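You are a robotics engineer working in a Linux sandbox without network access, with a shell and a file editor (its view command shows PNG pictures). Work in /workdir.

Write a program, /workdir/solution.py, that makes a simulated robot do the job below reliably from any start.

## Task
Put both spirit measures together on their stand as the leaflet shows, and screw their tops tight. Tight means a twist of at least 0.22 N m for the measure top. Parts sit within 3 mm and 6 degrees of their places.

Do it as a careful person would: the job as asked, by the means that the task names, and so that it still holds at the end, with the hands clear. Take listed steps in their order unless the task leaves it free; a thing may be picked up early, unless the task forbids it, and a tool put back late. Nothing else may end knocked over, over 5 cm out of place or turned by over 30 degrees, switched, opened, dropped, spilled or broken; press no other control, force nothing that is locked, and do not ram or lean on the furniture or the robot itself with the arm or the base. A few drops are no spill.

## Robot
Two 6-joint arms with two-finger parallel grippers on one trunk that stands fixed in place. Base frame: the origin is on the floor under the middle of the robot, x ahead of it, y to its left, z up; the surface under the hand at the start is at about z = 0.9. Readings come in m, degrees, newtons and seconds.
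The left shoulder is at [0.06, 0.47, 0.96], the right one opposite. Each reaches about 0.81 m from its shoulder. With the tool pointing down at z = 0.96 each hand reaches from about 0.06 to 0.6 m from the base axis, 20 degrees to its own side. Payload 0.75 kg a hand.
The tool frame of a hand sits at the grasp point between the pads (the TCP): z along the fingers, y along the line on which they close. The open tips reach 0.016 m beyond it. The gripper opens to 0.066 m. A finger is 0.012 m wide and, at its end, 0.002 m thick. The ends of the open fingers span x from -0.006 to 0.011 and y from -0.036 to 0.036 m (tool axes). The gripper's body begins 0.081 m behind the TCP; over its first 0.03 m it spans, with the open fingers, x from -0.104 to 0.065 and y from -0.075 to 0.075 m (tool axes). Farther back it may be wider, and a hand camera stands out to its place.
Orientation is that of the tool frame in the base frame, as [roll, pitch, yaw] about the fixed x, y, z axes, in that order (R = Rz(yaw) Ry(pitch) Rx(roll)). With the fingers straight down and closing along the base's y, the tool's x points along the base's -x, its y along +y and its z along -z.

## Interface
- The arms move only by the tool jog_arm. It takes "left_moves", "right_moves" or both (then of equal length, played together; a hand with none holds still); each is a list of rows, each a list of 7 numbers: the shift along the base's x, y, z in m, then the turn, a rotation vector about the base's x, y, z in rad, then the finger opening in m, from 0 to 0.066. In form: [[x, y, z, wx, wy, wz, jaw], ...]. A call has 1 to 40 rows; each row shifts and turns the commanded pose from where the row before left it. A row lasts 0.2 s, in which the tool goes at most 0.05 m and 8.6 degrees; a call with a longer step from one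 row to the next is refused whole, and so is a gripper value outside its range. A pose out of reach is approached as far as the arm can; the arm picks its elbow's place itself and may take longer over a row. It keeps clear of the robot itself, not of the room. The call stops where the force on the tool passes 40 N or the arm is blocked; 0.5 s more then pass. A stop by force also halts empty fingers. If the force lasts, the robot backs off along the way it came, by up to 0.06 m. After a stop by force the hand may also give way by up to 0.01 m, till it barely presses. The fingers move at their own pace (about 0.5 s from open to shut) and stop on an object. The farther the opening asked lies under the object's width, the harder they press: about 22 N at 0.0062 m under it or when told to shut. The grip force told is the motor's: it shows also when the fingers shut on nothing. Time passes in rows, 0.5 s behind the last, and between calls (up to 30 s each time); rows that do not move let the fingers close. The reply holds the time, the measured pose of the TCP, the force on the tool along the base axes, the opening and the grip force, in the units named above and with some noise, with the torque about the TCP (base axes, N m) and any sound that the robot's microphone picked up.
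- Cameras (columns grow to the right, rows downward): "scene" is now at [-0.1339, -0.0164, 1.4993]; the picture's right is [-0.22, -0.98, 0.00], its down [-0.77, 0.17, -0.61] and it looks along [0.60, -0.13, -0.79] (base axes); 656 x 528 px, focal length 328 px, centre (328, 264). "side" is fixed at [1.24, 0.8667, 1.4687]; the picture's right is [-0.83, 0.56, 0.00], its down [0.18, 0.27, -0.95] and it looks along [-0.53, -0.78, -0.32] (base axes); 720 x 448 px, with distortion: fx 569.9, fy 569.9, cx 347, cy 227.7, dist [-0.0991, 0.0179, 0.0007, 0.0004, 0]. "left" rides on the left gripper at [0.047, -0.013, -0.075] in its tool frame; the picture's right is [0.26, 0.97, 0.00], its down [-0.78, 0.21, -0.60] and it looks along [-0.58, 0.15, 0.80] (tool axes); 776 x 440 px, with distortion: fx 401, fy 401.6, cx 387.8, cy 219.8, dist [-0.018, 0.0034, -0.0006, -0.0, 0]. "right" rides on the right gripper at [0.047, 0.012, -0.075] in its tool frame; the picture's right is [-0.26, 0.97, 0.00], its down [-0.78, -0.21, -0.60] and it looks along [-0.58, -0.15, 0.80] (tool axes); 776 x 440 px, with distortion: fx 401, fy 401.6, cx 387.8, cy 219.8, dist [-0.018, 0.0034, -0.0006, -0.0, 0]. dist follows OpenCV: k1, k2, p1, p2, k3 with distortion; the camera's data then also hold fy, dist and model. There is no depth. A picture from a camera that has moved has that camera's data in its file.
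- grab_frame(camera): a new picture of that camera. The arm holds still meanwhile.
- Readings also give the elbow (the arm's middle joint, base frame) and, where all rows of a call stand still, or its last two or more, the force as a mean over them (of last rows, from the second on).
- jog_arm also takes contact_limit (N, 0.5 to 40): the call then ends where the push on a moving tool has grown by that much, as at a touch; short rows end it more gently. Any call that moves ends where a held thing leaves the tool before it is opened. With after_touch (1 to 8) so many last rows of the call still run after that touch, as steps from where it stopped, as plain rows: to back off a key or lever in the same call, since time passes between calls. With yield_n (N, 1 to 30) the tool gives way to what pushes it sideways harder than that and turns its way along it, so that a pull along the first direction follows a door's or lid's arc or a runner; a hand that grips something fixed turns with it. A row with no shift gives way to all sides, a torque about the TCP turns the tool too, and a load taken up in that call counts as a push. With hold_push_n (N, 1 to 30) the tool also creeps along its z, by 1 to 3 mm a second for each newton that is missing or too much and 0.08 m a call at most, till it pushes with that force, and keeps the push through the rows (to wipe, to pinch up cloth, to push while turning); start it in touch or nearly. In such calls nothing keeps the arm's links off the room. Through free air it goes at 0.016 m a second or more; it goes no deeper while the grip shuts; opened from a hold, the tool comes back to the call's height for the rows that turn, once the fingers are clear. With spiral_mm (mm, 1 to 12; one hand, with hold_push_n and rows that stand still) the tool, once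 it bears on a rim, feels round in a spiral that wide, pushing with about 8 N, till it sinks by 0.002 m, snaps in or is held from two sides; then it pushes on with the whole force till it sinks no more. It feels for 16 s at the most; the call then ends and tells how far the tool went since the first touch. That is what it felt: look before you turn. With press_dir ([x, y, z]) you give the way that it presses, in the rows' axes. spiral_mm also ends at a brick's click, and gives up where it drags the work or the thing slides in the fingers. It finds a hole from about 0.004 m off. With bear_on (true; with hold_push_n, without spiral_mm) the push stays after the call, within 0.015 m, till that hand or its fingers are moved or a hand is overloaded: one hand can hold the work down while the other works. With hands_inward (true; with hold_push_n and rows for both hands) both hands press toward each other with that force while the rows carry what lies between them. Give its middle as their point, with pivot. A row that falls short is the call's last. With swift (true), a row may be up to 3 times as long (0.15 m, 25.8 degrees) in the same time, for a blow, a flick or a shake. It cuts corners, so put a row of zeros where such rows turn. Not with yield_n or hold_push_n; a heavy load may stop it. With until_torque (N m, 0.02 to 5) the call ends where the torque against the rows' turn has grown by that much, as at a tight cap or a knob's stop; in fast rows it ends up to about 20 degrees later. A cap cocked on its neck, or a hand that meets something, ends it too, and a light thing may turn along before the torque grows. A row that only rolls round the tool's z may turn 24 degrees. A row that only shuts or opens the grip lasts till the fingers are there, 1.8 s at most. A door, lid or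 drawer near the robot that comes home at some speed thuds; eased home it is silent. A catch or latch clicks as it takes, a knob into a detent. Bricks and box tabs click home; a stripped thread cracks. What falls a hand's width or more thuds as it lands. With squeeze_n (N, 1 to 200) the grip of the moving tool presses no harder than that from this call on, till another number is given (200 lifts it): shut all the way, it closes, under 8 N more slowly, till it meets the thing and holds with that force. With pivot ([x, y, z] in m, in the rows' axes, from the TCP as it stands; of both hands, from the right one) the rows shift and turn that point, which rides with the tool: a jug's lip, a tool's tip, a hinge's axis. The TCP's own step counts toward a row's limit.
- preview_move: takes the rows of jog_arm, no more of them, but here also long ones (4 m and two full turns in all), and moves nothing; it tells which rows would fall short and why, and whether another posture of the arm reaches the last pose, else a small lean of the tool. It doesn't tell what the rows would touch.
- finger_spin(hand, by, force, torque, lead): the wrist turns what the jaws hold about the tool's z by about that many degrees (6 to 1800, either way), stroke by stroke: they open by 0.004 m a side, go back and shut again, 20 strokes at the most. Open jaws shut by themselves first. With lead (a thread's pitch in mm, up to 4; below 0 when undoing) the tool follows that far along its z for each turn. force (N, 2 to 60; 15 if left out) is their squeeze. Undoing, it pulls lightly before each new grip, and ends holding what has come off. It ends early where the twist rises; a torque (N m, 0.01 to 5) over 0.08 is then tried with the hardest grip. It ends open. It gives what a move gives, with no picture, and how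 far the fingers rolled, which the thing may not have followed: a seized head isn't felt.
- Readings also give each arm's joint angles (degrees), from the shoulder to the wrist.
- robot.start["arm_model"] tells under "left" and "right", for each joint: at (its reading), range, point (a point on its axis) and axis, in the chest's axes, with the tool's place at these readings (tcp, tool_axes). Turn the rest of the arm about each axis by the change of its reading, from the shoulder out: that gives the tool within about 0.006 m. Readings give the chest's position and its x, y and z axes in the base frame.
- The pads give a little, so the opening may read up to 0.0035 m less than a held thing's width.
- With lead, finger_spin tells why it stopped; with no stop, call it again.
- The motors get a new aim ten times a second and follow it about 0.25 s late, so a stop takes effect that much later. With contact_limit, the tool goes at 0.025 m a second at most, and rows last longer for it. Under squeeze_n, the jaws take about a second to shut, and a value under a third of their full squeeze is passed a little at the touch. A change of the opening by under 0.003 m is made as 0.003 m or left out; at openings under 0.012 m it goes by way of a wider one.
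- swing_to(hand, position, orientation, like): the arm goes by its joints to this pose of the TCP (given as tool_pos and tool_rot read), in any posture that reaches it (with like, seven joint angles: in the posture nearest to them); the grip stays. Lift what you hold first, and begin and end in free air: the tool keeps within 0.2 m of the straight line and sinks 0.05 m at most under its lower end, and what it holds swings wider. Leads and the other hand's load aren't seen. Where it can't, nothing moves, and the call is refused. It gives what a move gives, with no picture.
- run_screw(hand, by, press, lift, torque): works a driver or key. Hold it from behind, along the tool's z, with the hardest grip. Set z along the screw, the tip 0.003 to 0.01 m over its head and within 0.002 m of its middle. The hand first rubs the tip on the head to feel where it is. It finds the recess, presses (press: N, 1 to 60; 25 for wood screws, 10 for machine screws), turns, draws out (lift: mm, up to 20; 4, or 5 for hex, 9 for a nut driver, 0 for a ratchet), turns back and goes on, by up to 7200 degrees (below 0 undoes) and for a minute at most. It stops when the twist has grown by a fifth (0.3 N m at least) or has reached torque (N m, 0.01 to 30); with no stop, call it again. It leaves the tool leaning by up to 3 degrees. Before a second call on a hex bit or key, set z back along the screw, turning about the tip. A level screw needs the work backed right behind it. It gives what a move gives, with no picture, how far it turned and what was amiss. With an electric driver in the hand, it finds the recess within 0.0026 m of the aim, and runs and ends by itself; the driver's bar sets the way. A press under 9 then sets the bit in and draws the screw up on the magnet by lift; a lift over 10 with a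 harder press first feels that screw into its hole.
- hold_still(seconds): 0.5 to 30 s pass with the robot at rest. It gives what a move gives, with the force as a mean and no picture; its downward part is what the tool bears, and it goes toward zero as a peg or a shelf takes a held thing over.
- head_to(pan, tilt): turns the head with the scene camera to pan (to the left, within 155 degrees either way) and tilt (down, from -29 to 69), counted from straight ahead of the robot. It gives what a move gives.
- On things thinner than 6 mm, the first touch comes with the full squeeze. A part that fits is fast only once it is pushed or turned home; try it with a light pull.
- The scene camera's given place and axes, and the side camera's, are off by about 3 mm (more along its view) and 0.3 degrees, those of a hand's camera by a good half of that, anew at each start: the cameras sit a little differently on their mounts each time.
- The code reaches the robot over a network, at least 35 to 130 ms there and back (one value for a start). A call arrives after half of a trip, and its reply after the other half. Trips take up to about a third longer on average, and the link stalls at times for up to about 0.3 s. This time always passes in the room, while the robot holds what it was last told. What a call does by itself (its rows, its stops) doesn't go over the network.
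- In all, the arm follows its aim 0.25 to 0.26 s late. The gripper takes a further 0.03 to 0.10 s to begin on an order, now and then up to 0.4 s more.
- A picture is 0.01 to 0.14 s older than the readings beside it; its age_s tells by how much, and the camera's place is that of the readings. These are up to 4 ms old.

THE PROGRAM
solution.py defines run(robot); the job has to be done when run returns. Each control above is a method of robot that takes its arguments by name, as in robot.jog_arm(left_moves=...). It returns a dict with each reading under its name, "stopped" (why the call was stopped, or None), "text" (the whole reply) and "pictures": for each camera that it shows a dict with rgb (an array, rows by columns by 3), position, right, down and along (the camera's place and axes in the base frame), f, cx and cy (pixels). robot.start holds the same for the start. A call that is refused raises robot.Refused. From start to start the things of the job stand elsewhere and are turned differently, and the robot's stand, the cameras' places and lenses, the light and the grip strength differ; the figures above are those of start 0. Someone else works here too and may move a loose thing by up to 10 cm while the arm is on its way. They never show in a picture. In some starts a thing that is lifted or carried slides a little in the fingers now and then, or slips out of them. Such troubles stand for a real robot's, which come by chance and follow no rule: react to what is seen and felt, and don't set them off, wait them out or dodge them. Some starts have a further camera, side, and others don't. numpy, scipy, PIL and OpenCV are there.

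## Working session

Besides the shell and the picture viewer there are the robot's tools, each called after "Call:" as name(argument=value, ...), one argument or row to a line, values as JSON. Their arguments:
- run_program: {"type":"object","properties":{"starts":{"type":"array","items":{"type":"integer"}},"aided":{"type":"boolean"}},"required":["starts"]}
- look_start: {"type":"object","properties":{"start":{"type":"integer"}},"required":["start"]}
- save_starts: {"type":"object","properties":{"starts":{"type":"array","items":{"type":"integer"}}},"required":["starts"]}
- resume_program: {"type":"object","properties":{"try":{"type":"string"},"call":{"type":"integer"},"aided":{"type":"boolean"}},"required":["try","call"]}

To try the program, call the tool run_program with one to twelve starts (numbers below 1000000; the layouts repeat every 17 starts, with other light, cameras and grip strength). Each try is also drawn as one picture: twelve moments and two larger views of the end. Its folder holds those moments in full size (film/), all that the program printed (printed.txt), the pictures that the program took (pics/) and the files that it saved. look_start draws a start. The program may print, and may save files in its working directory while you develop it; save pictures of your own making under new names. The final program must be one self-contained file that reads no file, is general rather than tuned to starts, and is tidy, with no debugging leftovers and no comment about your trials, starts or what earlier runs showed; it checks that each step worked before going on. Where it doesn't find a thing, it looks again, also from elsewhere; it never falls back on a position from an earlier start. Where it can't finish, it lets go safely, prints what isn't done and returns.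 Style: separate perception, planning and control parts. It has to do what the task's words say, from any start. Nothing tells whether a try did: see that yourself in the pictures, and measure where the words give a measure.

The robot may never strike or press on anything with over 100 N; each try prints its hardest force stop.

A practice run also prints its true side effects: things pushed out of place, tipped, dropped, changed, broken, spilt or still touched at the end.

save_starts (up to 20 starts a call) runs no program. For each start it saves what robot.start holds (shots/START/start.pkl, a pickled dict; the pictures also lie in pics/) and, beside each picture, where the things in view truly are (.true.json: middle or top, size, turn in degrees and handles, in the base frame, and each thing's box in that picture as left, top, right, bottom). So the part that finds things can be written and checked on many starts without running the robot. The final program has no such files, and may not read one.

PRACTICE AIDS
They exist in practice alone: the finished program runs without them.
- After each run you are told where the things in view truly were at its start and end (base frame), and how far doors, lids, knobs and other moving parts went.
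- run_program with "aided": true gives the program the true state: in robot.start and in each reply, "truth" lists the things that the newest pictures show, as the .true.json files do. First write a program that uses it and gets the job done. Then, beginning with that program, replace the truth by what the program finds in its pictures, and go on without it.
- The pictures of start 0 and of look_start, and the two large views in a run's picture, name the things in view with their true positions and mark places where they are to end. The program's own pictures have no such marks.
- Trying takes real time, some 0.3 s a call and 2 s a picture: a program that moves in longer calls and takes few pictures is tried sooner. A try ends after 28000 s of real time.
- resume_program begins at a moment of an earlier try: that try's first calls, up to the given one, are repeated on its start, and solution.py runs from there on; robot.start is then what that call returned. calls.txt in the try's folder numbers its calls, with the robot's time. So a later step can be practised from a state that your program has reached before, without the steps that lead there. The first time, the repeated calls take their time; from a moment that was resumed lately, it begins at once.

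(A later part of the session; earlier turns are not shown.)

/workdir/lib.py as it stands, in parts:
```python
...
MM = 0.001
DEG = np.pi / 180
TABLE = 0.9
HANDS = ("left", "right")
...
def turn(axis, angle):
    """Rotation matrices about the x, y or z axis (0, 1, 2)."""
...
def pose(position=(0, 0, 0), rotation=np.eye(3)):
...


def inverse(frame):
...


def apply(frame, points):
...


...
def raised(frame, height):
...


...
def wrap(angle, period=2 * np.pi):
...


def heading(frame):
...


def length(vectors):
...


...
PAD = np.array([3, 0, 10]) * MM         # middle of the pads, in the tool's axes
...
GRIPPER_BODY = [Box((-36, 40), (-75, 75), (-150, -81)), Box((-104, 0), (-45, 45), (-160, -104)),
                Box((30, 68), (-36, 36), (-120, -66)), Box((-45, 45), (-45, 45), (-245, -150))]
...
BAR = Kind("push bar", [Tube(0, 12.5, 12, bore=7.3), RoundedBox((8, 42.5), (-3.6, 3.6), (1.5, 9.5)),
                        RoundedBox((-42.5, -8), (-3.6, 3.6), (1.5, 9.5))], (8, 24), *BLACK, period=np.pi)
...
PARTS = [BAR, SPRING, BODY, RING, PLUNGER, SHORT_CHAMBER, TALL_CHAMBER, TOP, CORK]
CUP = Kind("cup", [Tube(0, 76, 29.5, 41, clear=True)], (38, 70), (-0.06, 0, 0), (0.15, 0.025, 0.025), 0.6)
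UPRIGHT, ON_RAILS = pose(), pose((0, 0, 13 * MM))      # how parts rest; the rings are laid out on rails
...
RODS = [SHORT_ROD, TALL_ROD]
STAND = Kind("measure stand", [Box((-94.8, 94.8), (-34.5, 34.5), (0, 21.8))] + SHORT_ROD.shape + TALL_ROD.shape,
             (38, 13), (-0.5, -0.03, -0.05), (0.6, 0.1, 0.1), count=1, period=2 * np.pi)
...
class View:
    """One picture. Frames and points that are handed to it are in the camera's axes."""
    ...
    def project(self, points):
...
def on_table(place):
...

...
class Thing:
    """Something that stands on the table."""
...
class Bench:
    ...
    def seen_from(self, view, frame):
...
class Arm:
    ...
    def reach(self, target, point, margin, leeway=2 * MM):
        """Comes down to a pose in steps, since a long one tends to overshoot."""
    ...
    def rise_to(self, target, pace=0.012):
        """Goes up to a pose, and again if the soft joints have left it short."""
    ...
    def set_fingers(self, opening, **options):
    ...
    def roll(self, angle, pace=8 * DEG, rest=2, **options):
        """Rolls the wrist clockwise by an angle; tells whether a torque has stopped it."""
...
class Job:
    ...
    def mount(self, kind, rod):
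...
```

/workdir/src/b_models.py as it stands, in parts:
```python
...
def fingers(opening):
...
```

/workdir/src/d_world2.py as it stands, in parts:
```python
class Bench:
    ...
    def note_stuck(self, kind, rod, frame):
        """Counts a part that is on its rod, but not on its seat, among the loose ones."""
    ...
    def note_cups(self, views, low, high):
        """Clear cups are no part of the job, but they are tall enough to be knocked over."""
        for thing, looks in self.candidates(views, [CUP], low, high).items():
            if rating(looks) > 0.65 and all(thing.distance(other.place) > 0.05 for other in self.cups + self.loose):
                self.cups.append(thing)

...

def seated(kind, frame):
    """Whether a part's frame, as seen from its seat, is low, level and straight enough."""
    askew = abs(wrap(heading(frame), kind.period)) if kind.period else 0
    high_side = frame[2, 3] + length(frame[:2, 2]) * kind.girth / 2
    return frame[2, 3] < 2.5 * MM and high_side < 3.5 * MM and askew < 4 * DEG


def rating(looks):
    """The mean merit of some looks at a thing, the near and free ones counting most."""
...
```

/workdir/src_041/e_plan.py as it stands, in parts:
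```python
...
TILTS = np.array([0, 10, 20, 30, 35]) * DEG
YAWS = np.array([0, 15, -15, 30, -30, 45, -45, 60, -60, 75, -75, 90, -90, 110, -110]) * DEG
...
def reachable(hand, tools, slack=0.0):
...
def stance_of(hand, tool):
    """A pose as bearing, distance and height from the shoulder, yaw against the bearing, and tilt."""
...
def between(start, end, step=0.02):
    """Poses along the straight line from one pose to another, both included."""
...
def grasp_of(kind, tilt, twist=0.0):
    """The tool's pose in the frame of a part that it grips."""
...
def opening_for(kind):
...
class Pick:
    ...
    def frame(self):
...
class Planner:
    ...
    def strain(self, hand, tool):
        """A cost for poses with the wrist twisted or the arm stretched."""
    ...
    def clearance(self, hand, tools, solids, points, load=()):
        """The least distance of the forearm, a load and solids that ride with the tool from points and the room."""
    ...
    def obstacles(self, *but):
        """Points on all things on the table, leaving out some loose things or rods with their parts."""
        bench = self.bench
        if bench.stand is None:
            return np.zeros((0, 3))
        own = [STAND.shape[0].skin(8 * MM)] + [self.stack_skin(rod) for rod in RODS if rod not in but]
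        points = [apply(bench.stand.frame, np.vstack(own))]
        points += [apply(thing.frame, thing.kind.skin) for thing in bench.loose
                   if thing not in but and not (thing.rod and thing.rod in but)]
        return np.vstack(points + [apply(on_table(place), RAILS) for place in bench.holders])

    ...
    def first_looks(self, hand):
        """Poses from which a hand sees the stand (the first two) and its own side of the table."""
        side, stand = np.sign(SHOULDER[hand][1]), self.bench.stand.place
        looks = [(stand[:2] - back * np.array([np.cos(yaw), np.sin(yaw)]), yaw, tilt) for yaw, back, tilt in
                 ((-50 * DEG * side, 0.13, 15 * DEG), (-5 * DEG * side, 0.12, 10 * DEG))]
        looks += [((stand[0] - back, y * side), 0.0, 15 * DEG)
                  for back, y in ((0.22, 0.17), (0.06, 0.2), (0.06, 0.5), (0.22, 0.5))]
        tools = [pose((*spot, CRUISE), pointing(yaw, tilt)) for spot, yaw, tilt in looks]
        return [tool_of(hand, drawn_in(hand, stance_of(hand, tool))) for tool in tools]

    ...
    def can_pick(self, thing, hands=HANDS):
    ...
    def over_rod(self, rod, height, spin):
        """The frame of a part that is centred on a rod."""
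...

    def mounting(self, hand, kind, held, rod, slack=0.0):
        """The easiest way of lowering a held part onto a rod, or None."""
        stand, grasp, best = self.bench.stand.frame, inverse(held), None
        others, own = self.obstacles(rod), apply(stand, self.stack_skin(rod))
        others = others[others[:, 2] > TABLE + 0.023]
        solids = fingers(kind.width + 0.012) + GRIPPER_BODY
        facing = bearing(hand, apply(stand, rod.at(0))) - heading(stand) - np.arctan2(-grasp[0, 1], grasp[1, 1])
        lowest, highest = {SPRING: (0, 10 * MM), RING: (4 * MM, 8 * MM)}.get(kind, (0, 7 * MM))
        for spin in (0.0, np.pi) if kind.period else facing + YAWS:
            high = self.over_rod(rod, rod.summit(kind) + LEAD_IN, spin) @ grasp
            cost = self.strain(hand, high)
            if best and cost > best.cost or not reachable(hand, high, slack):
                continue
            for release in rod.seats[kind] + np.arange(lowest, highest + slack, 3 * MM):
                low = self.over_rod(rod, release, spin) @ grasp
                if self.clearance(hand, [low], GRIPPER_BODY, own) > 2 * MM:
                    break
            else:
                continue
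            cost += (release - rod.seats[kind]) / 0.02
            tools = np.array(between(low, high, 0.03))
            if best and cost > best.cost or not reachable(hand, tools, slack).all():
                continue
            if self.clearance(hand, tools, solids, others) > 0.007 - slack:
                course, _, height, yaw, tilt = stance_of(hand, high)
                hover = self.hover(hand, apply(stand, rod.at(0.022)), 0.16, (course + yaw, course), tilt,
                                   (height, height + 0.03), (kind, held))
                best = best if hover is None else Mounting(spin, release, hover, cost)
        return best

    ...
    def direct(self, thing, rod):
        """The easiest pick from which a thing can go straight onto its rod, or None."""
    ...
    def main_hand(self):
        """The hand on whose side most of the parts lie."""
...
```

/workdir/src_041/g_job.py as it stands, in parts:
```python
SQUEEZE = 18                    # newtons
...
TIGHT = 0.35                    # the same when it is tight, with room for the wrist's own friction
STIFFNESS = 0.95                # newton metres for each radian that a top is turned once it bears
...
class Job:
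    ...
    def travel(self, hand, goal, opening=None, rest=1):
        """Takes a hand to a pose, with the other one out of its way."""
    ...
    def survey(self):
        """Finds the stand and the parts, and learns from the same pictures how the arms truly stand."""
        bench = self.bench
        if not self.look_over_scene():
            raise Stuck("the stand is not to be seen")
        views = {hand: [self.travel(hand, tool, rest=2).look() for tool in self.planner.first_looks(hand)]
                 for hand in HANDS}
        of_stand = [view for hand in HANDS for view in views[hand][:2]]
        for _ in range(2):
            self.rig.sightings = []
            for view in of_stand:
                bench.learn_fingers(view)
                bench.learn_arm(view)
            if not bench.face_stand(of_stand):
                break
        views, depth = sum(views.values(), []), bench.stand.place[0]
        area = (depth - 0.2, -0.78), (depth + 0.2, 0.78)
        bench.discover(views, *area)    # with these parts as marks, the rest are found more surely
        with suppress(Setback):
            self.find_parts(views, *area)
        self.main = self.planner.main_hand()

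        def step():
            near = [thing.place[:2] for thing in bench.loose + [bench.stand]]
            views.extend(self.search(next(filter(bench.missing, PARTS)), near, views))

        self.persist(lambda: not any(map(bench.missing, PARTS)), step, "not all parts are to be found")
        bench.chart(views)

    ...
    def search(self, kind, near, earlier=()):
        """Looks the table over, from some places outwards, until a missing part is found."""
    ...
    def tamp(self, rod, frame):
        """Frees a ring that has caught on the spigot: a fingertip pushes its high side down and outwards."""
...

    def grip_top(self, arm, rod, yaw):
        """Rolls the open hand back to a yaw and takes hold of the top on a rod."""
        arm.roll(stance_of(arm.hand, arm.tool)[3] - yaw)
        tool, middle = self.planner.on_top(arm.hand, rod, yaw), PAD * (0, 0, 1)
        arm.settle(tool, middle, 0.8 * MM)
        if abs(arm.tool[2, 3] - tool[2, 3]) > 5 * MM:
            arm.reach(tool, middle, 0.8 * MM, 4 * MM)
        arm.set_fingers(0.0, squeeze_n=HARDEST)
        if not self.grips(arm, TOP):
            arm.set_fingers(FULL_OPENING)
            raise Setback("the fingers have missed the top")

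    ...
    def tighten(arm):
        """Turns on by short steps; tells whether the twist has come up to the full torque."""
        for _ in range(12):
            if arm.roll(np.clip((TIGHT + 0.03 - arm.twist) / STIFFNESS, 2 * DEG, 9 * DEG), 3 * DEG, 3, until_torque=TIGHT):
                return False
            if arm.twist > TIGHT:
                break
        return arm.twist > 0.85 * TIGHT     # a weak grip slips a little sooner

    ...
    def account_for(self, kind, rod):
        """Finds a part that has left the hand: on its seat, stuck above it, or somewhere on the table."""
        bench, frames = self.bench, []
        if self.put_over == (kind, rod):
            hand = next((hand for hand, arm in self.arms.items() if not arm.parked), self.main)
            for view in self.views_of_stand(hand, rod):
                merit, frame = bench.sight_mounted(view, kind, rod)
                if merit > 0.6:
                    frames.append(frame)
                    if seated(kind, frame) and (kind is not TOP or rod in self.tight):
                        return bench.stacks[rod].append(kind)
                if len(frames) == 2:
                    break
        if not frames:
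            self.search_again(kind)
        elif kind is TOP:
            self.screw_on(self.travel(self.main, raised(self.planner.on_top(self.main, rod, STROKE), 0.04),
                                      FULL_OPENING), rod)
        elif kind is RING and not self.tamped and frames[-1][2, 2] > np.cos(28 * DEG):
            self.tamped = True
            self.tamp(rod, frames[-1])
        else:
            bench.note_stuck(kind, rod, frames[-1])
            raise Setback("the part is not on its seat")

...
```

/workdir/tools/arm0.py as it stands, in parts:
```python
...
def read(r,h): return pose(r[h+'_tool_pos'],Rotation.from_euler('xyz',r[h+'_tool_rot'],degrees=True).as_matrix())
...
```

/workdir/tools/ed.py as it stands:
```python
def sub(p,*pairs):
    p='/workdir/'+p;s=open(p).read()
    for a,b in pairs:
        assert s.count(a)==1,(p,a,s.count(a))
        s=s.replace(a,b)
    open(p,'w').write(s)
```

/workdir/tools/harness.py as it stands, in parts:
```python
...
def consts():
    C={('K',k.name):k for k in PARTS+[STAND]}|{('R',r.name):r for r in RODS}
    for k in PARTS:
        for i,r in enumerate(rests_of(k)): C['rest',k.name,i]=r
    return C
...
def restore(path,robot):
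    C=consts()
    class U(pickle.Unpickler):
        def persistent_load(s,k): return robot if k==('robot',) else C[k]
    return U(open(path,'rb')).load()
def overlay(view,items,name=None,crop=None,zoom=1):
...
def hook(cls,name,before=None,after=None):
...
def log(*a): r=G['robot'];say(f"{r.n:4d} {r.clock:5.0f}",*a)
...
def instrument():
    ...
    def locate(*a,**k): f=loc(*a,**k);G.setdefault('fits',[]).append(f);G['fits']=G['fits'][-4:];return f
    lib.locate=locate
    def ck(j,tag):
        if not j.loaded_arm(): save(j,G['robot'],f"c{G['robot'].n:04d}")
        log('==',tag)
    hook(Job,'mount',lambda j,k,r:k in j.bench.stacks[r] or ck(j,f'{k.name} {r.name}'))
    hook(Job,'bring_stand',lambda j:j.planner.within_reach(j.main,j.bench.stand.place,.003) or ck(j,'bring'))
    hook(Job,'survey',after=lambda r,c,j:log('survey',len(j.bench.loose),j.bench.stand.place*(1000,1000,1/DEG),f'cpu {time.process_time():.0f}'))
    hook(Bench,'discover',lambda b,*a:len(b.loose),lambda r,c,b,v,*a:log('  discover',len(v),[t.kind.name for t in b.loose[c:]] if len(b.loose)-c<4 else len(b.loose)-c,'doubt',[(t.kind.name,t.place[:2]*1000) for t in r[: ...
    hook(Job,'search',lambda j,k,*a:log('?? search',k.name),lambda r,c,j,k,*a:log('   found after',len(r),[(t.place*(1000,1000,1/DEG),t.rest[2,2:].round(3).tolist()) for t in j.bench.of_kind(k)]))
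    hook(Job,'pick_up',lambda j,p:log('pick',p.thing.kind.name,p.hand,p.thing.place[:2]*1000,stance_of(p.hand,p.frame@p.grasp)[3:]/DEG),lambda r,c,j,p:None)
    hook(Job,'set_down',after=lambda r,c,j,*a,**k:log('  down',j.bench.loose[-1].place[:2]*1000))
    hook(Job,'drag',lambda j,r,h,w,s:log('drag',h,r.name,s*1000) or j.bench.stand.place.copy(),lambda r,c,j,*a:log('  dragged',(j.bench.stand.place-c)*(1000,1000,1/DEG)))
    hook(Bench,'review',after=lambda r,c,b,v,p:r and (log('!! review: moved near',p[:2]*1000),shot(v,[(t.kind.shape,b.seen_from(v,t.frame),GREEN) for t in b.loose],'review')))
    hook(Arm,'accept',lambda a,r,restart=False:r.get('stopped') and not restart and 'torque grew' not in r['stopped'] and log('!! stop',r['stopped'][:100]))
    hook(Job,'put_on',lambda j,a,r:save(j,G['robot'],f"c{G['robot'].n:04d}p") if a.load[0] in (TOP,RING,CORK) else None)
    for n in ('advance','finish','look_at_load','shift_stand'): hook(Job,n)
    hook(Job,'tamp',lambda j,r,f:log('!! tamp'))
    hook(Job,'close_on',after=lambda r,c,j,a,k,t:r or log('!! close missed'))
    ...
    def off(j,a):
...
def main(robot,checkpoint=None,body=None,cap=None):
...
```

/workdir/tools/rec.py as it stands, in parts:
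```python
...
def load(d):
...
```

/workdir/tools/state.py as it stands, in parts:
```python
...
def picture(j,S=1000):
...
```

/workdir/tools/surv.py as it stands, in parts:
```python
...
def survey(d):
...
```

```bash
cd /workdir; grep -c 'stop.*held thing left' runs/0{28,30,34,41}_start*/log.txt | grep -v ':0'; grep -h 'Setback look_at_load' runs/0{30,34,41}_start*/log.txt | wc -l; grep -H '  held' runs/0{30,34,41}_start*/log.txt | awk '{ if ($6+0 > $5+0.1) print }' | cut -c1-130 | head -30; python - <<'E'
import sys;sys.path[:0]=['/workdir/tools']
from surv import *
job=harness.restore('runs/041_start163/c0249.ck',None)
f=open('runs/041_start163/rec.pkl','rb');ims=[]
for i in range(400):
    n,k,r=pickle.load(f)
    if i>262 and n=='grab_frame' and k['camera']=='right':
        v=View(r['pictures']['right'],'right',.066);p=job.bench.seen_from(v,on_table((.32,-.26,0)))[:3,3];u=v.project(p).astype(int)
        if (u>80).all() and (u<v.size-80).all() and len(ims)<8: ims.append(cv2.resize(v.picture.rgb[u[1]-80:u[1]+80,u[0]-80:u[0]+80,::-1],None,fx=2,fy=2,interpolation=cv2.INTER_CUBIC)[::-1,::-1]);print(i,end=' ')
cv2.imwrite('/tmp/m.png',np.vstack([np.hstack(ims[:4]),np.hstack(ims[4:8])]))
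E
```

```text
runs/028_start102/log.txt:2
runs/028_start105/log.txt:1
runs/028_start108/log.txt:1
runs/028_start111/log.txt:2
runs/030_start132/log.txt:3
runs/030_start143/log.txt:1
runs/034_start149/log.txt:2
runs/041_start163/log.txt:2
0
runs/030_start132/log.txt: 299   627   held 0.53 0.66 [ 2.5 -0.1 -0.9  0.9 -8.2  0.2] gap 17.7
runs/030_start132/log.txt: 386   790   held 0.64 0.76 [ 2.2 -0.4 -1.2  0.1 -2.8  1. ] gap 19.4
runs/030_start132/log.txt: 409   831   held 0.61 0.75 [ 2.7 -0.3 -1.1  0.  -3.6  0.1] gap 19.4
runs/030_start133/log.txt: 291   575   held 0.63 0.74 [ 1.4 -0.3 -2.   0.1 -1.6  0.4] gap 19.2
runs/030_start136/log.txt: 256   503   held 0.64 0.76 [ 2.6 -0.4 -1.  -0.1 -2.4  0.6] gap 19.2
runs/030_start138/log.txt: 277   534   held 0.62 0.78 [ 2.1 -0.4 -1.4  0.  -2.9  1.1] gap 19.5
runs/030_start140/log.txt: 324   613   held 0.62 0.76 [ 1.2 -0.2 -2.2 -0.1 -0.3  0.4] gap 19.4
runs/030_start142/log.txt: 212   458   held 0.41 0.69 [  4.4  -1.8   1.4  -0.8  -0.8 -16.9] gap 23.2
runs/030_start143/log.txt: 334   723   held 0.45 0.63 [ 0.4 -0.  -1.2  0.  10.5  0. ] gap 17.6
runs/030_start143/log.txt: 404   852   held 0.52 0.68 [ 1.9 -0.2 -5.   0.5  4.   0.7] gap 19.2
runs/034_start145/log.txt: 254   512   held 0.58 0.70 [ 0.  0.  0. -0.  0.  0.] gap 18.0
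runs/034_start145/log.txt: 333   654   held 0.52 0.67 [ 0.5  0.1 -0.3  0.1 -1.1  0.4] gap 19.0
runs/034_start145/log.txt: 359   696   held 0.52 0.74 [ 1.6 -0.4 -2.6 -0.4 -1.6  0.6] gap 19.2
runs/034_start145/log.txt: 665  1350   held 0.58 0.69 [ 1.2 -0.2 -0.7 -0.1  0.  -0.1] gap 23.3
runs/034_start146/log.txt: 307   611   held 0.59 0.71 [ 1.7 -0.2  0.7  0.4 -2.1  0.3] gap 19.4
runs/034_start147/log.txt: 241   484   held 0.54 0.65 [-1.2  0.1  1.7  0.1  1.3  0.1] gap 32.5
runs/034_start148/log.txt: 175   344   held 0.52 0.69 [0. 0. 0. 0. 0. 0.] gap 18.2
runs/034_start148/log.txt: 177   350   held 0.56 0.68 [0. 0. 0. 0. 0. 0.] gap 18.2
runs/034_start148/log.txt: 622  1238   held 0.55 0.78 [-0.3 -0.5  3.7  4.9 -2.5  0.8] gap 23.7
runs/034_start149/log.txt: 262   533   held 0.52 0.67 [ 0. -0.  0.  0. -0.  0.] gap 18.1
runs/034_start149/log.txt: 264   536   held 0.54 0.68 [ 0. -0.  0.  0. -0.  0.] gap 18.1
runs/034_start149/log.txt: 416   823   held 0.49 0.60 [ 1.2 -0.3 -0.2 -1.6 -4.4 -0.6] gap 12.9
runs/034_start151/log.txt:  58   156   held 0.47 0.61 [  0.5   0.6   3.3   6.1 -10.3   2.4] gap 23.5
runs/034_start151/log.txt: 152   325   held 0.56 0.75 [ 0.4 -0.1  1.9  5.1 -1.8  0.8] gap 23.5
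runs/034_start151/log.txt: 572  1076   held 0.47 0.71 [-3.7  0.2  0.8  0.7 -0.4  0.1] gap 31.1
runs/034_start154/log.txt: 161   348   held 0.56 0.68 [-2.2  0.8  2.1  0.9  1.2 -1.2] gap 24.2
runs/034_start154/log.txt: 341   692   held 0.56 0.71 [-2.  -0.3  3.3  0.4  1.1  0.1] gap 31.9
runs/034_start154/log.txt: 734  1501   held 0.30 0.45 [ 2.9  0.  -1.2 -3.4  9.6 -0.4] gap 22.9
runs/034_start155/log.txt: 279   546   held 0.56 0.69 [ 2.1 -0.4  1.3  0.  -2.8 -0. ] gap 19.2
runs/034_start155/log.txt: 281   551   held 0.61 0.77 [ 0.3  0.  -0.6  0.1  0.2  0.4] gap 19.2
269 271 281 283 285 287 293 295 
```

View /tmp/m.png

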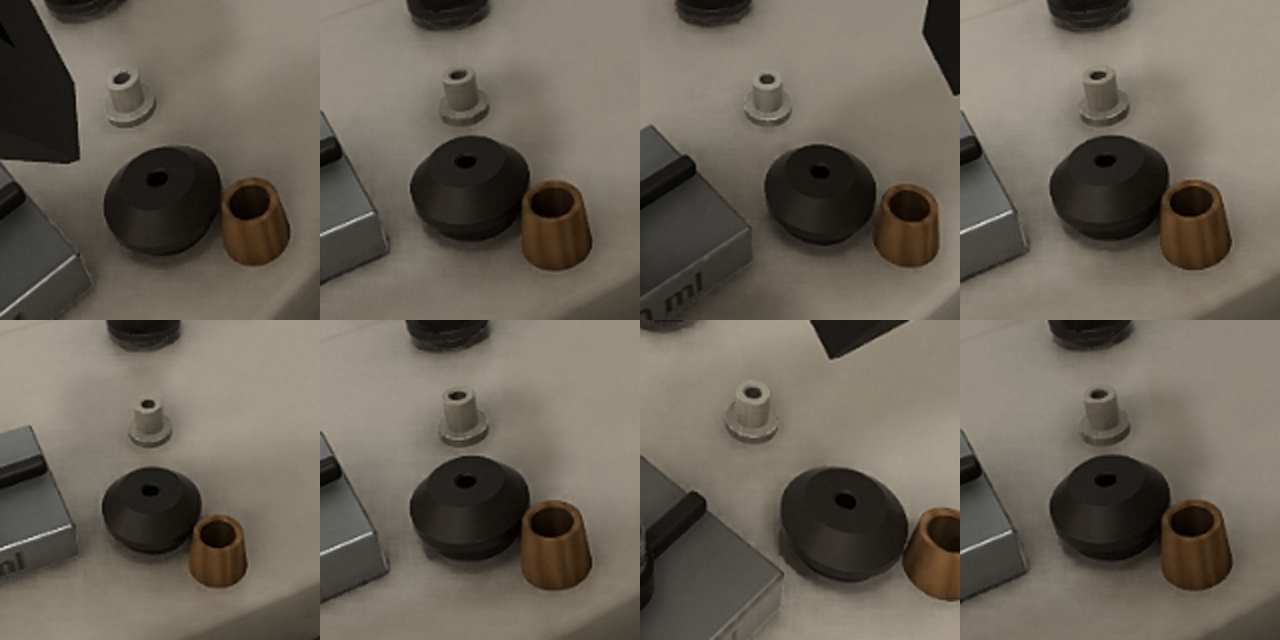

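```bash
cd /workdir; python - <<'E'
import sys;sys.path[:0]=['/workdir/tools']
from ed import sub
sub('src/d_world2.py',('rating(looks) > 0.65 and','rating(looks) > 0.7 and'))
sub('src/e_plan.py',('for thing in bench.loose\n                   if thing not in but','for thing in bench.loose + bench.cups\n                   if thing not in but'))
sub('src/g_job.py',('''        self.main = self.planner.main_hand()
''','''        bench.note_cups(views, (depth - 0.1, -0.7), (depth + 0.3, 0.7))
        self.main = self.planner.main_hand()
'''),('''            if arm.roll(np.clip((TIGHT + 0.03 - arm.twist) / STIFFNESS, 2 * DEG, 9 * DEG), 3 * DEG, 3, until_torque=TIGHT):
                return False
''','''            angle = np.clip((TIGHT + 0.03 - arm.twist) / STIFFNESS, 2 * DEG, 9 * DEG)
            if arm.roll(angle, 3 * DEG, 3, until_torque=TIGHT):
                return -arm.twist > 0.85 * TIGHT    # a stop tells the torque with which the top has held against it
'''))
sub('tools/harness.py',("    return U(open(path,'rb')).load()","    j=U(open(path,'rb')).load()\n    if hasattr(j,'bench'): j.bench.__dict__.setdefault('cups',[])\n    return j"),("for k in PARTS+[STAND]}","for k in PARTS+[STAND,CUP]}"),
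("    hook(Bench,'discover',","    hook(Bench,'note_cups',after=lambda r,c,b,*a:log('  cups',[t.place[:2]*1000 for t in b.cups]))\n    hook(Bench,'discover',"))
E
sh tools/build.sh; cat > /tmp/bar.py <<'E'
import sys;sys.path[:0]=['/workdir/tools']
from surv import *
import re,time
np.set_printoptions(precision=1,suppress=True)
def states():
    for d in sorted(glob.glob('/workdir/runs/041_*')+glob.glob('/workdir/runs/034_*')):
        m=re.search(r'^ *(\d+) +\d+ == spring 25',open(d+'/log.txt').read(),re.M)
        n=int(m.group(1)) if m else 135
        if os.path.exists(f'{d}/c{n:04d}.ck'): yield os.path.basename(d),harness.restore(f'{d}/c{n:04d}.ck',None)
if __name__=='__main__':
  for d,job in list(states())[int(sys.argv[1])::2]:
    b,P=job.bench,job.planner;out=[];b.loose=[t for t in b.loose if t.kind is not BAR]
    for rod in RODS:
        b.stacks={r:[BAR]*(r is not rod) for r in RODS};s=''
        for a in (-25,-8,8,25):
            b.note_stuck(BAR,rod,pose(rotation=turn(2,a*DEG)));t=b.loose[-1]
            s+='D' if P.direct(t,rod) else 'p' if P.can_pick(t) else '-';b.loose.pop()
        out.append(s)
    print(d,b.stand.place*(1000,1000,1/DEG),out,flush=True)
E
(python /tmp/bar.py 0 >/tmp/o1 & python /tmp/bar.py 1 >/tmp/o2; wait); sort /tmp/o1 /tmp/o2
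```

```text
034_start144 [ 408.2 -213.    89.7] ['DDDD', 'pDDD']
034_start145 [ 378.9 -154.5  -90.3] ['p-pp', 'DDDD']
034_start146 [ 328.6 -124.3  -90.9] ['DDDD', 'DDDD']
034_start147 [ 470.3 -254.1  -87.3] ['pDDD', 'DDDD']
034_start148 [ 377.9 -158.6 -102.9] ['p--p', 'DDDD']
034_start149 [ 383.1 -164.4  -88.6] ['--DD', 'DDDD']
034_start150 [ 350.1 -138.8  -97. ] ['pDDD', 'DDDD']
034_start152 [ 375.2 -153.8  -89.8] ['p-DD', 'pDDD']
034_start153 [ 353.2 -139.6 -102.4] ['pDDp', 'DDDD']
034_start154 [ 395.3 -175.2  -95.5] ['p-pp', 'DDDp']
034_start155 [ 390.3 -168.8  266.9] ['p-pp', 'DDDD']
041_start156 [ 447.6 -248.5 -104.6] ['p-DD', 'DDDD']
041_start157 [ 346.3 -158.    85.5] ['DDDD', 'p-pp']
041_start158 [ 402.3 -190.3 -100.2] ['p-pp', 'DDDD']
041_start159 [ 364.1 -146.   -84.5] ['ppDD', 'DDDD']
041_start160 [ 345.1 -137.5 -104.8] ['pDDD', 'DDDD']
041_start161 [ 412.3 -220.9   90.6] ['DDDD', 'pDDD']
041_start162 [ 378.4 -156.1  -90. ] ['p-DD', 'DDDD']
041_start163 [ 327.9 -117.2  -91.5] ['DDDD', 'DDDD']
041_start164 [ 470.6 -249.5  -86.2] ['pDDD', 'DDDD']
041_start165 [ 365.3 -154.4 -104.6] ['p--p', 'DDDD']
041_start166 [ 387.1 -164.6  -92.2] ['p-pp', 'DDDD']
041_start167 [ 346.6 -134.8  -99.3] ['pDDD', 'DDDD']
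```

```bash
cd /workdir; python - <<'E'
import sys;sys.path[:0]=['/workdir/tools']
from ed import sub
sub('src/e_plan.py',('''    def mounting(self, hand, kind, held, rod, slack=0.0):
''','''    def on_wing(self, rod, frame):
        """A hand and its pose with the pads to both sides of where a wing of a bar belongs; or None."""
        if not flat(BAR, frame) or askew(BAR, frame) > 25 * DEG:
            return None
        solids, points, options = fingers(opening_for(BAR)) + GRIPPER_BODY, self.obstacles(), []
        points = points[points[:, 2] > TABLE + 0.023]
        for hand, side, spin, twist, tilt in itertools.product(HANDS, (1, -1), (0, np.pi), YAWS[:7], TILTS):
            wing = self.over_rod(rod, rod.seats[BAR], spin) @ pose((side * 31 * MM, 0, 0))
            tool = wing @ grasp_of(BAR, tilt, twist)
            tools = np.array(between(tool, raised(tool, 0.04)))
            if reachable(hand, tools).all():
                options.append((self.strain(hand, tool) + abs(twist), hand, tools))
        return next(((hand, tools[0]) for _, hand, tools in sorted(options, key=lambda option: option[0])
                     if self.clearance(hand, tools, solids, points) > 0.004), None)

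    def mounting(self, hand, kind, held, rod, slack=0.0):
'''))
sub('src/d_world2.py',('''def seated(kind, frame):
    """Whether a part's frame, as seen from its seat, is low, level and straight enough."""
    askew = abs(wrap(heading(frame), kind.period)) if kind.period else 0
    high_side = frame[2, 3] + length(frame[:2, 2]) * kind.girth / 2
    return frame[2, 3] < 2.5 * MM and high_side < 3.5 * MM and askew < 4 * DEG
''','''def flat(kind, frame):
    """Whether a part's frame, as seen from its seat, is low and level."""
    return frame[2, 3] < 2.5 * MM and frame[2, 3] + length(frame[:2, 2]) * kind.girth / 2 < 3.5 * MM


def askew(kind, frame):
    return abs(wrap(heading(frame), kind.period)) if kind.period else 0.0


def seated(kind, frame):
    return flat(kind, frame) and askew(kind, frame) < 4 * DEG
'''))
sub('src/g_job.py',('''    def grip_top(self, arm, rod, yaw):
''','''    def straighten(self, hand, tool):
        """Turns a bar into line with the stand: the fingers close on one wing and so bring it to their middle."""
        arm = self.travel(hand, raised(tool, 0.04), opening_for(BAR))
        arm.reach(tool, PAD, 0.7 * MM)
        arm.set_fingers(0.0, squeeze_n=SQUEEZE)
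        arm.set_fingers(0.03)
        arm.rise_to(raised(tool, 0.04))

    def grip_top(self, arm, rod, yaw):
'''),('''            self.tamp(rod, frames[-1])
''','''            self.tamp(rod, frames[-1])
        elif kind is BAR and (wing := self.planner.on_wing(rod, frames[-1])):
            self.straighten(*wing)
'''))
sub('tools/harness.py',("    hook(Job,'tamp',","    hook(Job,'straighten',lambda j,h,t:log('!! straighten',h,stance_of(h,t)[3:]/DEG))\n    hook(Job,'tamp',"))
E
sh tools/build.sh; cat > /tmp/bar2.py <<'E'
import sys;sys.path[:0]=['/workdir/tools','/tmp']
from bar import *
def show(job):
    b,P=job.bench,job.planner;out=[];b.loose=[t for t in b.loose if t.kind is not BAR]
    for rod in RODS:
        b.stacks={r:[BAR]*(r is not rod) for r in RODS}
        w=P.on_wing(rod,pose())
        out.append(w and (w[0][0],(apply(inverse(b.stand.frame),apply(w[1],PAD))[0]/MM).round().item(),(stance_of(*w)[3:]/DEG).round().tolist()))
    return out
for d,job in list(states())[int(sys.argv[1])::2]:
    t=time.time();first=harness.restore(sorted(glob.glob(f'/workdir/runs/{d}/c*.ck'))[0],None)
    print(d,show(job),'| at start',show(first),f'{time.time()-t:.1f}',flush=True)
E
(python /tmp/bar2.py 0 >/tmp/o1 & python /tmp/bar2.py 1 >/tmp/o2; wait); sort /tmp/o1 /tmp/o2; cat tools/allplan.sh; sed -n 1,60p tools/mock.py | cut -c1-200
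```

```text
034_start144 [('r', -83.0, [63.0, 10.0]), ('r', 83.0, [-120.0, 20.0])] | at start [('r', -83.0, [48.0, 10.0]), ('l', 83.0, [-37.0, 20.0])] 0.4
034_start145 [('l', -83.0, [-31.0, 35.0]), ('r', 83.0, [54.0, 20.0])] | at start [('l', -83.0, [-50.0, 10.0]), ('r', 83.0, [31.0, 20.0])] 0.3
034_start146 [('l', -83.0, [-29.0, 20.0]), ('r', 83.0, [45.0, 20.0])] | at start [('l', -83.0, [-25.0, 10.0]), ('r', 83.0, [50.0, 20.0])] 0.3
034_start147 [('r', -83.0, [-124.0, 10.0]), ('r', 83.0, [75.0, 20.0])] | at start [('l', -83.0, [-45.0, 20.0]), ('r', 83.0, [46.0, 20.0])] 0.4
034_start148 [('l', -83.0, [-15.0, 35.0]), ('r', 83.0, [40.0, 20.0])] | at start [('l', -83.0, [-51.0, 10.0]), ('r', 83.0, [21.0, 20.0])] 0.4
034_start149 [('l', -83.0, [-14.0, 35.0]), ('r', 83.0, [57.0, 20.0])] | at start [('l', -83.0, [-48.0, 10.0]), ('r', 83.0, [39.0, 30.0])] 0.3
034_start150 [('l', -83.0, [-37.0, 30.0]), ('r', 83.0, [41.0, 20.0])] | at start [('l', -83.0, [-43.0, 10.0]), ('r', 83.0, [39.0, 20.0])] 0.3
034_start152 [('l', -83.0, [-30.0, 35.0]), ('r', 83.0, [54.0, 20.0])] | at start [('l', -83.0, [-45.0, 10.0]), ('r', 83.0, [34.0, 20.0])] 0.3
034_start153 [('l', -83.0, [-43.0, 35.0]), ('r', 83.0, [35.0, 20.0])] | at start [('l', -83.0, [-39.0, 10.0]), ('r', 83.0, [43.0, 20.0])] 0.3
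034_start154 [('l', -83.0, [-7.0, 35.0]), ('r', 83.0, [52.0, 20.0])] | at start [('l', -83.0, [-51.0, 10.0]), ('r', 83.0, [35.0, 30.0])] 0.4
034_start155 [('l', -83.0, [-4.0, 35.0]), ('r', 83.0, [53.0, 20.0])] | at start [('l', -83.0, [-39.0, 20.0]), ('r', 83.0, [43.0, 20.0])] 0.3
041_start156 [('r', -83.0, [-141.0, 10.0]), ('r', 83.0, [54.0, 20.0])] | at start [('l', -83.0, [-49.0, 30.0]), None] 0.4
041_start157 [('r', -83.0, [46.0, 10.0]), ('l', 83.0, [-33.0, 35.0])] | at start [('r', -83.0, [52.0, 10.0]), ('l', 83.0, [-30.0, 20.0])] 0.3
041_start158 [('r', -83.0, [-146.0, 10.0]), ('r', 83.0, [49.0, 20.0])] | at start [('l', -83.0, [-49.0, 35.0]), ('r', 83.0, [43.0, 20.0])] 0.5
041_start159 [('l', -83.0, [-24.0, 30.0]), ('r', 83.0, [58.0, 20.0])] | at start [('l', -83.0, [-40.0, 10.0]), ('r', 83.0, [41.0, 20.0])] 0.3
041_start160 [('l', -83.0, [-45.0, 35.0]), ('r', 83.0, [32.0, 20.0])] | at start [('l', -83.0, [-41.0, 10.0]), ('r', 83.0, [43.0, 20.0])] 0.3
041_start161 [('r', -83.0, [65.0, 10.0]), ('r', 83.0, [-118.0, 20.0])] | at start [('r', -83.0, [48.0, 10.0]), ('l', 83.0, [-37.0, 20.0])] 0.4
041_start162 [('l', -83.0, [-31.0, 35.0]), ('r', 83.0, [54.0, 20.0])] | at start [('l', -83.0, [-50.0, 10.0]), ('r', 83.0, [31.0, 20.0])] 0.3
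041_start163 [('l', -83.0, [-30.0, 20.0]), ('r', 83.0, [43.0, 20.0])] | at start [('l', -83.0, [-25.0, 10.0]), ('r', 83.0, [50.0, 20.0])] 0.3
041_start164 [('r', -83.0, [-123.0, 10.0]), ('r', 83.0, [76.0, 20.0])] | at start [('l', -83.0, [-45.0, 20.0]), ('r', 83.0, [46.0, 20.0])] 0.4
041_start165 [('l', -83.0, [-16.0, 35.0]), ('r', 83.0, [36.0, 20.0])] | at start [('l', -83.0, [-51.0, 10.0]), ('r', 83.0, [21.0, 20.0])] 0.4
041_start166 [('l', -83.0, [-18.0, 35.0]), ('r', 83.0, [53.0, 20.0])] | at start [('l', -83.0, [-48.0, 10.0]), ('r', 83.0, [39.0, 30.0])] 0.3
041_start167 [('l', -83.0, [-39.0, 30.0]), ('r', 83.0, [38.0, 20.0])] | at start [('l', -83.0, [-43.0, 10.0]), ('r', 83.0, [39.0, 20.0])] 0.3
export OMP_NUM_THREADS=1; cd /workdir; (timeout 500 python3 tools/simplan.py 0 1 2 3 4 5 6 7 > /tmp/a.txt 2>&1 &  timeout 500 python3 tools/simplan.py 8 9 10 11 12 13 14 15 16 > /tmp/b.txt 2>&1; wait); cat /tmp/a.txt /tmp/b.txt
python3 tools/mont.py $(for i in $(seq 0 16); do echo view/plan$i.png; done) -c 3
"""mock.py CK [seed p]: runs the whole Job on an ideal robot with faked perception (with failures of chance p), to catch crashes."""
import sys,os,pickle; sys.path[:0]=['/workdir','/workdir/tools']
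os.environ['OMP_NUM_THREADS']=os.environ['OPENBLAS_NUM_THREADS']='1'
import harness,lib; from lib import *
ck=sys.argv[1];seed=int(sys.argv[2]) if len(sys.argv)>2 else 0;p=float(sys.argv[3]) if len(sys.argv)>3 else 0
rng=np.random.default_rng(seed);bad=lambda k=1:rng.random()<p*k
start=pickle.load(open('/workdir/runs/'+ck.split('/')[0]+'/rec.pkl','rb'))[2]
W={'width':.013,'turned':0};lost=[]
class Mock:
    class Refused(Exception): pass
    def __init__(s): s.start=start;s.t=0;s.pose=None
    def reply(s,**k):
        r={'clock':s.t,'stopped':None,'text':'','pictures':{}}
        for h in HANDS: r[h+'_tool_pos']=s.pose[h][:3,3];r[h+'_tool_rot']=Rotation.from_matrix(s.pose[h][:3,:3]).as_euler('xyz',degrees=True);r[h+'_finger_gap']=s.gap[h]
        for h in HANDS: r[h+'_torque']=np.array([0,0,0.03+max(W['turned']-1090,0)*.016*(s.gap[h]<.05)])
        return r|k
    def jog_arm(s,**k):
        for h in HANDS:
            rows=k.get(h+'_moves',[]);assert len(rows)<=40
            for r in rows:
                r=np.array(r);assert length(r[:3])<=.05 and length(r[3:6])<=8.6*DEG and 0<=r[6]<=.066,r
                s.pose[h]=nudged(s.pose[h],r[:6]);s.t+=.2
                if 'until_torque' in k:
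                    W['turned']-=r[5]/DEG
                    if W['turned']>1098 and k['until_torque']<.2: return s.reply(stopped='the torque grew')
                s.gap[h]=r[6] or (W['width'] if s.gap[h] and not bad(.02) else 0)
        s.t+=.6
        return s.reply(stopped='mock stop' if bad(.1) else None)
    def grab_frame(s,camera): return s.reply(pictures={camera:start['pictures'][camera]})
    def head_to(s,**k): return s.reply()
    def hold_still(s,**k): return s.reply()
    def finger_spin(s,hand,by,**k):
        assert 6<=by<=1800;by=min(by,1120-W['turned']);W['turned']+=by;s.pose[hand]=s.pose[hand]@pose(rotation=turn(2,by*DEG));s.gap[hand]=.052;s.t+=15
        return s.reply(stopped='rose to the torque' if W['turned']>=1119 else None)|{'fingers rolled':by}
m=Mock()
def init(j):
    if m.pose is None: m.pose={h:a.command.copy() for h,a in j.arms.items()};m.gap={h:.066 for h in HANDS}
    for a in j.arms.values(): a.reply=m.reply();a.slack*=0
Arm.PLAY=Arm.PLAY*0;lib.sag_of=lambda q:0*q
def pk(j,pick):
    W['width']=pick.thing.kind.width*pick.thing.kind.squash-.001;W['thing']=pick.thing
    if pick.thing.kind is TOP: W['turned']=0
harness.hook(Job,'pick_up',pk);harness.hook(Job,'drag',lambda *a:W.update(width=.012));harness.hook(Job,'work',init)
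fit=Fit(pose((0,0,.1)),np.zeros((6,7)),1,1);harness.G['fits']=[fit]*4;harness.overlay=lambda *a,**k:0;harness.save=lambda *a:0
def confirm(b,v,t):
    if bad(): b.loose.remove(t);return False
    return True
def discover(b,views,low,high,needed=.8):
    t=W.get('thing')
    if t and b.missing(t.kind) and not t.rod and not bad(4): b.loose.append(t)
    elif t and b.missing(t.kind) and t.rod: b.loose.append(Thing(t.kind,np.r_[b.bare[rng.integers(len(b.bare))],0],UPRIGHT))
    return [Thing(t.kind,t.place+(.02,0,0),UPRIGHT)] if t and b.missing(t.kind) else []
Bench.confirm=confirm;Bench.discover=discover;Bench.review=lambda *a:bad();Bench.sight_held=lambda b,v,k,h:nudged(h,rng.normal(size=6)*[.001,.0002,.001,.005,.02,.01])
Bench.stand_in_place=lambda *a:not bad();Bench.track_stand=lambda *a:not bad();Bench.find_stand=lambda *a:True;Bench.stand_seen_by=lambda *a:not bad()
Bench.sight_mounted=lambda b,v,k,r:(np.float64(.3 if bad(2) else 1),pose((0,0,.01 if bad(3) else 0)))
Bench.covers=lambda b,v,pts:length(pts-pts[:1])<.1 if len(pts) else np.zeros(0,bool)
d=f'/tmp/mock{seed}';os.makedirs(d,exist_ok=True);os.chdir(d);open('log.txt','w')
harness.Rec.note=lambda *a:0
harness.main(m,ck,cap=3000);print(ck,seed,m.t.__round__(),'s',sum('!!' in l for l in open('log.txt')),'setbacks')
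```

```bash
cd /workdir; cat > /tmp/cup3.py <<'E'
import sys;sys.path[:0]=['/workdir/tools']
from surv import *
for d in sorted(glob.glob('/workdir/runs/041_*')+glob.glob('/workdir/runs/034_*')+glob.glob('/workdir/runs/030_*'))[int(sys.argv[1])::2]:
    d=os.path.basename(d)
    try: job,views,scene=survey(d)
    except Exception as e: print(d,repr(e)[:50]);continue
    b=job.bench;x=b.stand.place[0]
    b.note_cups(views,(x-.1,-.7),(x+.3,.7))
    pickle.dump([t.place for t in b.cups],open(f'/workdir/runs/{d}/cups.pkl','wb'))
    print(d,[(t.place[:2]*1000).round().tolist() for t in b.cups],flush=True)
E
python - <<'E'
import sys;sys.path[:0]=['/workdir/tools']
from ed import sub
sub('tools/harness.py',("j.bench.__dict__.setdefault('cups',[])","j.bench.__dict__.setdefault('cups',[Thing(CUP,p,UPRIGHT) for p in pickle.load(open(os.path.dirname(path)+'/cups.pkl','rb'))] if os.path.exists(os.path.dirname(path)+'/cups.pkl') and not os.environ.get('NOCUPS') else [])"))
E
export NOCUPS=1; (python /tmp/cup3.py 0 >/tmp/o1 & python /tmp/cup3.py 1 >/tmp/o2; wait); sort /tmp/o1 /tmp/o2; cat tools/stub.py
cat > solution.py <<'E'
import os,sys
os.environ['OMP_NUM_THREADS']=os.environ['OPENBLAS_NUM_THREADS']='1'
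sys.path[:0]=['/workdir','/workdir/tools']
import harness,lib
lib.cv2.setNumThreads(1)
def body(j):
    j.bench.loose=[t for t in j.bench.loose if not t.rod];j.put_over=(lib.BAR,lib.SHORT_ROD)
    j.mount(lib.BAR,lib.SHORT_ROD)
def run(robot): harness.main(robot,'041_start158/c0135',body,60)
E
```

```text
030_start132 [[557.0, 452.0], [556.0, -151.0]]
030_start133 [[546.0, -256.0]]
030_start134 [[601.0, -148.0], [599.0, 453.0]]
030_start135 [[549.0, 402.0], [546.0, -198.0]]
030_start136 [[550.0, -251.0]]
030_start137 [[592.0, 462.0], [605.0, -140.0]]
030_start138 [[550.0, 443.0], [550.0, -158.0]]
030_start139 [[700.0, 451.0], [694.0, -154.0]]
030_start140 [[551.0, -202.0], [541.0, 393.0]]
030_start141 [[601.0, 341.0], [594.0, -258.0]]
030_start142 [[548.0, -152.0], [545.0, 450.0]]
030_start143 [[545.0, 405.0], [560.0, -195.0]]
034_start144 [[547.0, -248.0], [544.0, 353.0]]
034_start145 [[557.0, -197.0], [549.0, 401.0]]
034_start146 [[556.0, -200.0], [556.0, 400.0]]
034_start147 [[598.0, -245.0], [600.0, 353.0]]
034_start148 [[553.0, 456.0], [557.0, -144.0]]
034_start149 [[553.0, 452.0], [558.0, -147.0]]
034_start150 [[549.0, -255.0], [565.0, 343.0]]
034_start151 [[600.0, 452.0], [604.0, -148.0]]
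034_start152 [[547.0, -200.0], [545.0, 403.0]]
034_start153 [[556.0, -251.0], [553.0, 349.0]]
034_start154 [[593.0, 460.0], [604.0, -140.0]]
034_start155 [[539.0, 450.0], [552.0, -158.0]]
041_start156 [[693.0, -152.0], [701.0, 448.0]]
041_start157 [[550.0, -202.0], [553.0, 400.0]]
041_start158 [[595.0, -258.0], [602.0, 342.0]]
041_start159 [[551.0, -149.0], [547.0, 450.0]]
041_start160 [[551.0, -197.0], [547.0, 404.0]]
041_start161 [[548.0, -249.0], [551.0, 352.0]]
041_start162 [[556.0, -197.0], [546.0, 403.0]]
041_start163 [[556.0, -200.0]]
041_start164 [[601.0, -244.0], [594.0, 355.0]]
041_start165 [[551.0, 457.0], [557.0, -145.0]]
041_start166 [[556.0, -150.0], [554.0, 452.0]]
041_start167 [[547.0, -255.0], [551.0, 346.0]]
import os; os.environ['OMP_NUM_THREADS']=os.environ['OPENBLAS_NUM_THREADS']='1'
import sys; sys.path[:0]=['/workdir','/workdir/tools']
import harness,lib
lib.cv2.setNumThreads(1)
def run(robot): harness.main(robot)
```

Call:
resume_program(
  try="041_start158",
  call=135,
)

```text
start 158: the program ran to its end; ended at 332 s after 14 calls; force stops 0; side effects: none; picture: runs/042_start158/film.png
truly, at the start (base frame, m): measure stand middle [0.459, -0.036, 0.976], turned -95.0 degrees; push bar middle [0.351, 0.01, 0.906], turned -100.0 degrees; spring middle [0.43, 0.219, 0.909], turned -159.0 degrees; valve body middle [0.444, -0.32, 0.913], turned -130.0 degrees; seal ring middle [0.437, -0.394, 0.915], turned -107.0 degrees; plunger middle [0.34, 0.262, 0.91], turned -130.0 degrees; short chamber middle [0.349, 0.142, 0.921], turned -89.0 degrees; cork collar middle [0.482, -0.541, 0.91], turned 32.0 degrees; push bar middle [0.363, -0.19, 0.906], turned 83.0 degrees; spring middle [0.343, -0.058, 0.909],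 turned -2.0 degrees; valve body middle [0.519, -0.479, 0.913], turned -104.0 degrees; seal ring middle [0.415, -0.466, 0.915], turned -107.0 degrees; plunger middle [0.497, 0.289, 0.91], turned 98.0 degrees; tall chamber middle [0.33, -0.37, 0.934], turned 10.0 degrees; cork collar middle [0.436, -0.595, 0.91], turned -31.0 degrees; measure top middle [0.48, -0.213, 0.918], turned 116.0 degrees
truly, at the end (base frame, m): measure stand middle [0.405, -0.184, 0.976], turned -100.0 degrees; push bar middle [0.415, -0.133, 0.928], turned -102.0 degrees; spring middle [0.43, 0.219, 0.909], turned -159.0 degrees; valve body middle [0.444, -0.32, 0.913], turned -130.0 degrees; seal ring middle [0.437, -0.394, 0.915], turned -107.0 degrees; plunger middle [0.34, 0.262, 0.91], turned -130.0 degrees; short chamber middle [0.349, 0.142, 0.921], turned -89.0 degrees; cork collar middle [0.482, -0.541, 0.91], turned 32.0 degrees; push bar middle [0.367, -0.325, 0.906], turned 7.0 degrees; spring middle [0.326, -0.124, 0.909], turned -20.0 degrees; valve body middle [0.519, -0.479, 0.913], turned -104.0 degrees; seal ring middle [0.415, -0.466, 0.915], turned -107.0 degrees; plunger middle [0.497, 0.289, 0.91], turned 98.0 degrees; tall chamber middle [0.33, -0.37, 0.934], turned 10.0 degrees; cork collar middle [0.436, -0.595, 0.91], turned -31.0 degrees; measure top middle [0.48, -0.213, 0.918], turned 116.0 degrees
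Not done: push bar on the 50 ml rod, spring on the 25 ml rod, spring on the 50 ml rod, valve body on the 25 ml rod, valve body on the 50 ml rod, seal ring on the 25 ml rod, seal ring on the 50 ml rod, plunger on the 25 ml rod, plunger on the 50 ml rod, short chamber on the 25 ml rod, tall chamber on the 50 ml rod, measure top on the 25 ml rod, measure top on the 50 ml rod, cork collar on the 25 ml rod, cork collar on the 50 ml rod
```

```bash
cd /workdir; python - <<'E'
import sys;sys.path[:0]=['/workdir/tools']
from ed import sub
sub('src/e_plan.py',('(0.06, 0.2), (0.06, 0.5), (0.22, 0.5))]','(0.06, 0.2), (0.06, 0.35), (0.06, 0.5), (0.22, 0.5))]'))
E
sh tools/build.sh; cat > tools/allmock.sh <<'E'
# allmock.sh GLOB : whole job on the ideal robot for the first checkpoint of each run
cd /workdir; i=100
for d in $(ls -d $@); do i=$((i+1)); echo "$(basename $d)/$(basename $(ls $d/c*.ck | head -1) .ck) $i 0"; done | xargs -P 2 -L 1 python tools/mock.py 2>&1 | cut -c1-150
E
time sh tools/allmock.sh runs/041_* runs/034_start15[1-5]
```

```text
Both measures are put together and their tops are tight.
034_start152/c0037 102 897 s 0 setbacks
Both measures are put together and their tops are tight.
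034_start151/c0029 101 1089 s 0 setbacks
Both measures are put together and their tops are tight.
034_start153/c0031 103 860 s 0 setbacks
Both measures are put together and their tops are tight.
034_start154/c0035 104 996 s 0 setbacks
Both measures are put together and their tops are tight.
034_start155/c0032 105 882 s 0 setbacks
Both measures are put together and their tops are tight.
041_start157/c0031 107 947 s 0 setbacks
Both measures are put together and their tops are tight.
041_start156/c0029 106 1045 s 0 setbacks
Cannot finish: no measure top can be brought to the 50 ml rod
Not done: measure top on the 50 ml rod, cork collar on the 25 ml rod, cork collar on the 50 ml rod
041_start158/c0034 108 747 s 1 setbacks
Both measures are put together and their tops are tight.
041_start159/c0034 109 930 s 0 setbacks
Both measures are put together and their tops are tight.
041_start161/c0043 111 880 s 0 setbacks
Both measures are put together and their tops are tight.
041_start160/c0029 110 956 s 0 setbacks
Both measures are put together and their tops are tight.
041_start163/c0029 113 814 s 0 setbacks
Both measures are put together and their tops are tight.
041_start162/c0031 112 982 s 0 setbacks
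Both measures are put together and their tops are tight.
041_start164/c0043 114 903 s 0 setbacks
Both measures are put together and their tops are tight.
041_start165/c0036 115 952 s 0 setbacks
Both measures are put together and their tops are tight.
041_start166/c0035 116 968 s 0 setbacks
Both measures are put together and their tops are tight.
041_start167/c0071 117 871 s 0 setbacks
real	4m33.180s
user	8m22.442s
sys	0m9.722s
```

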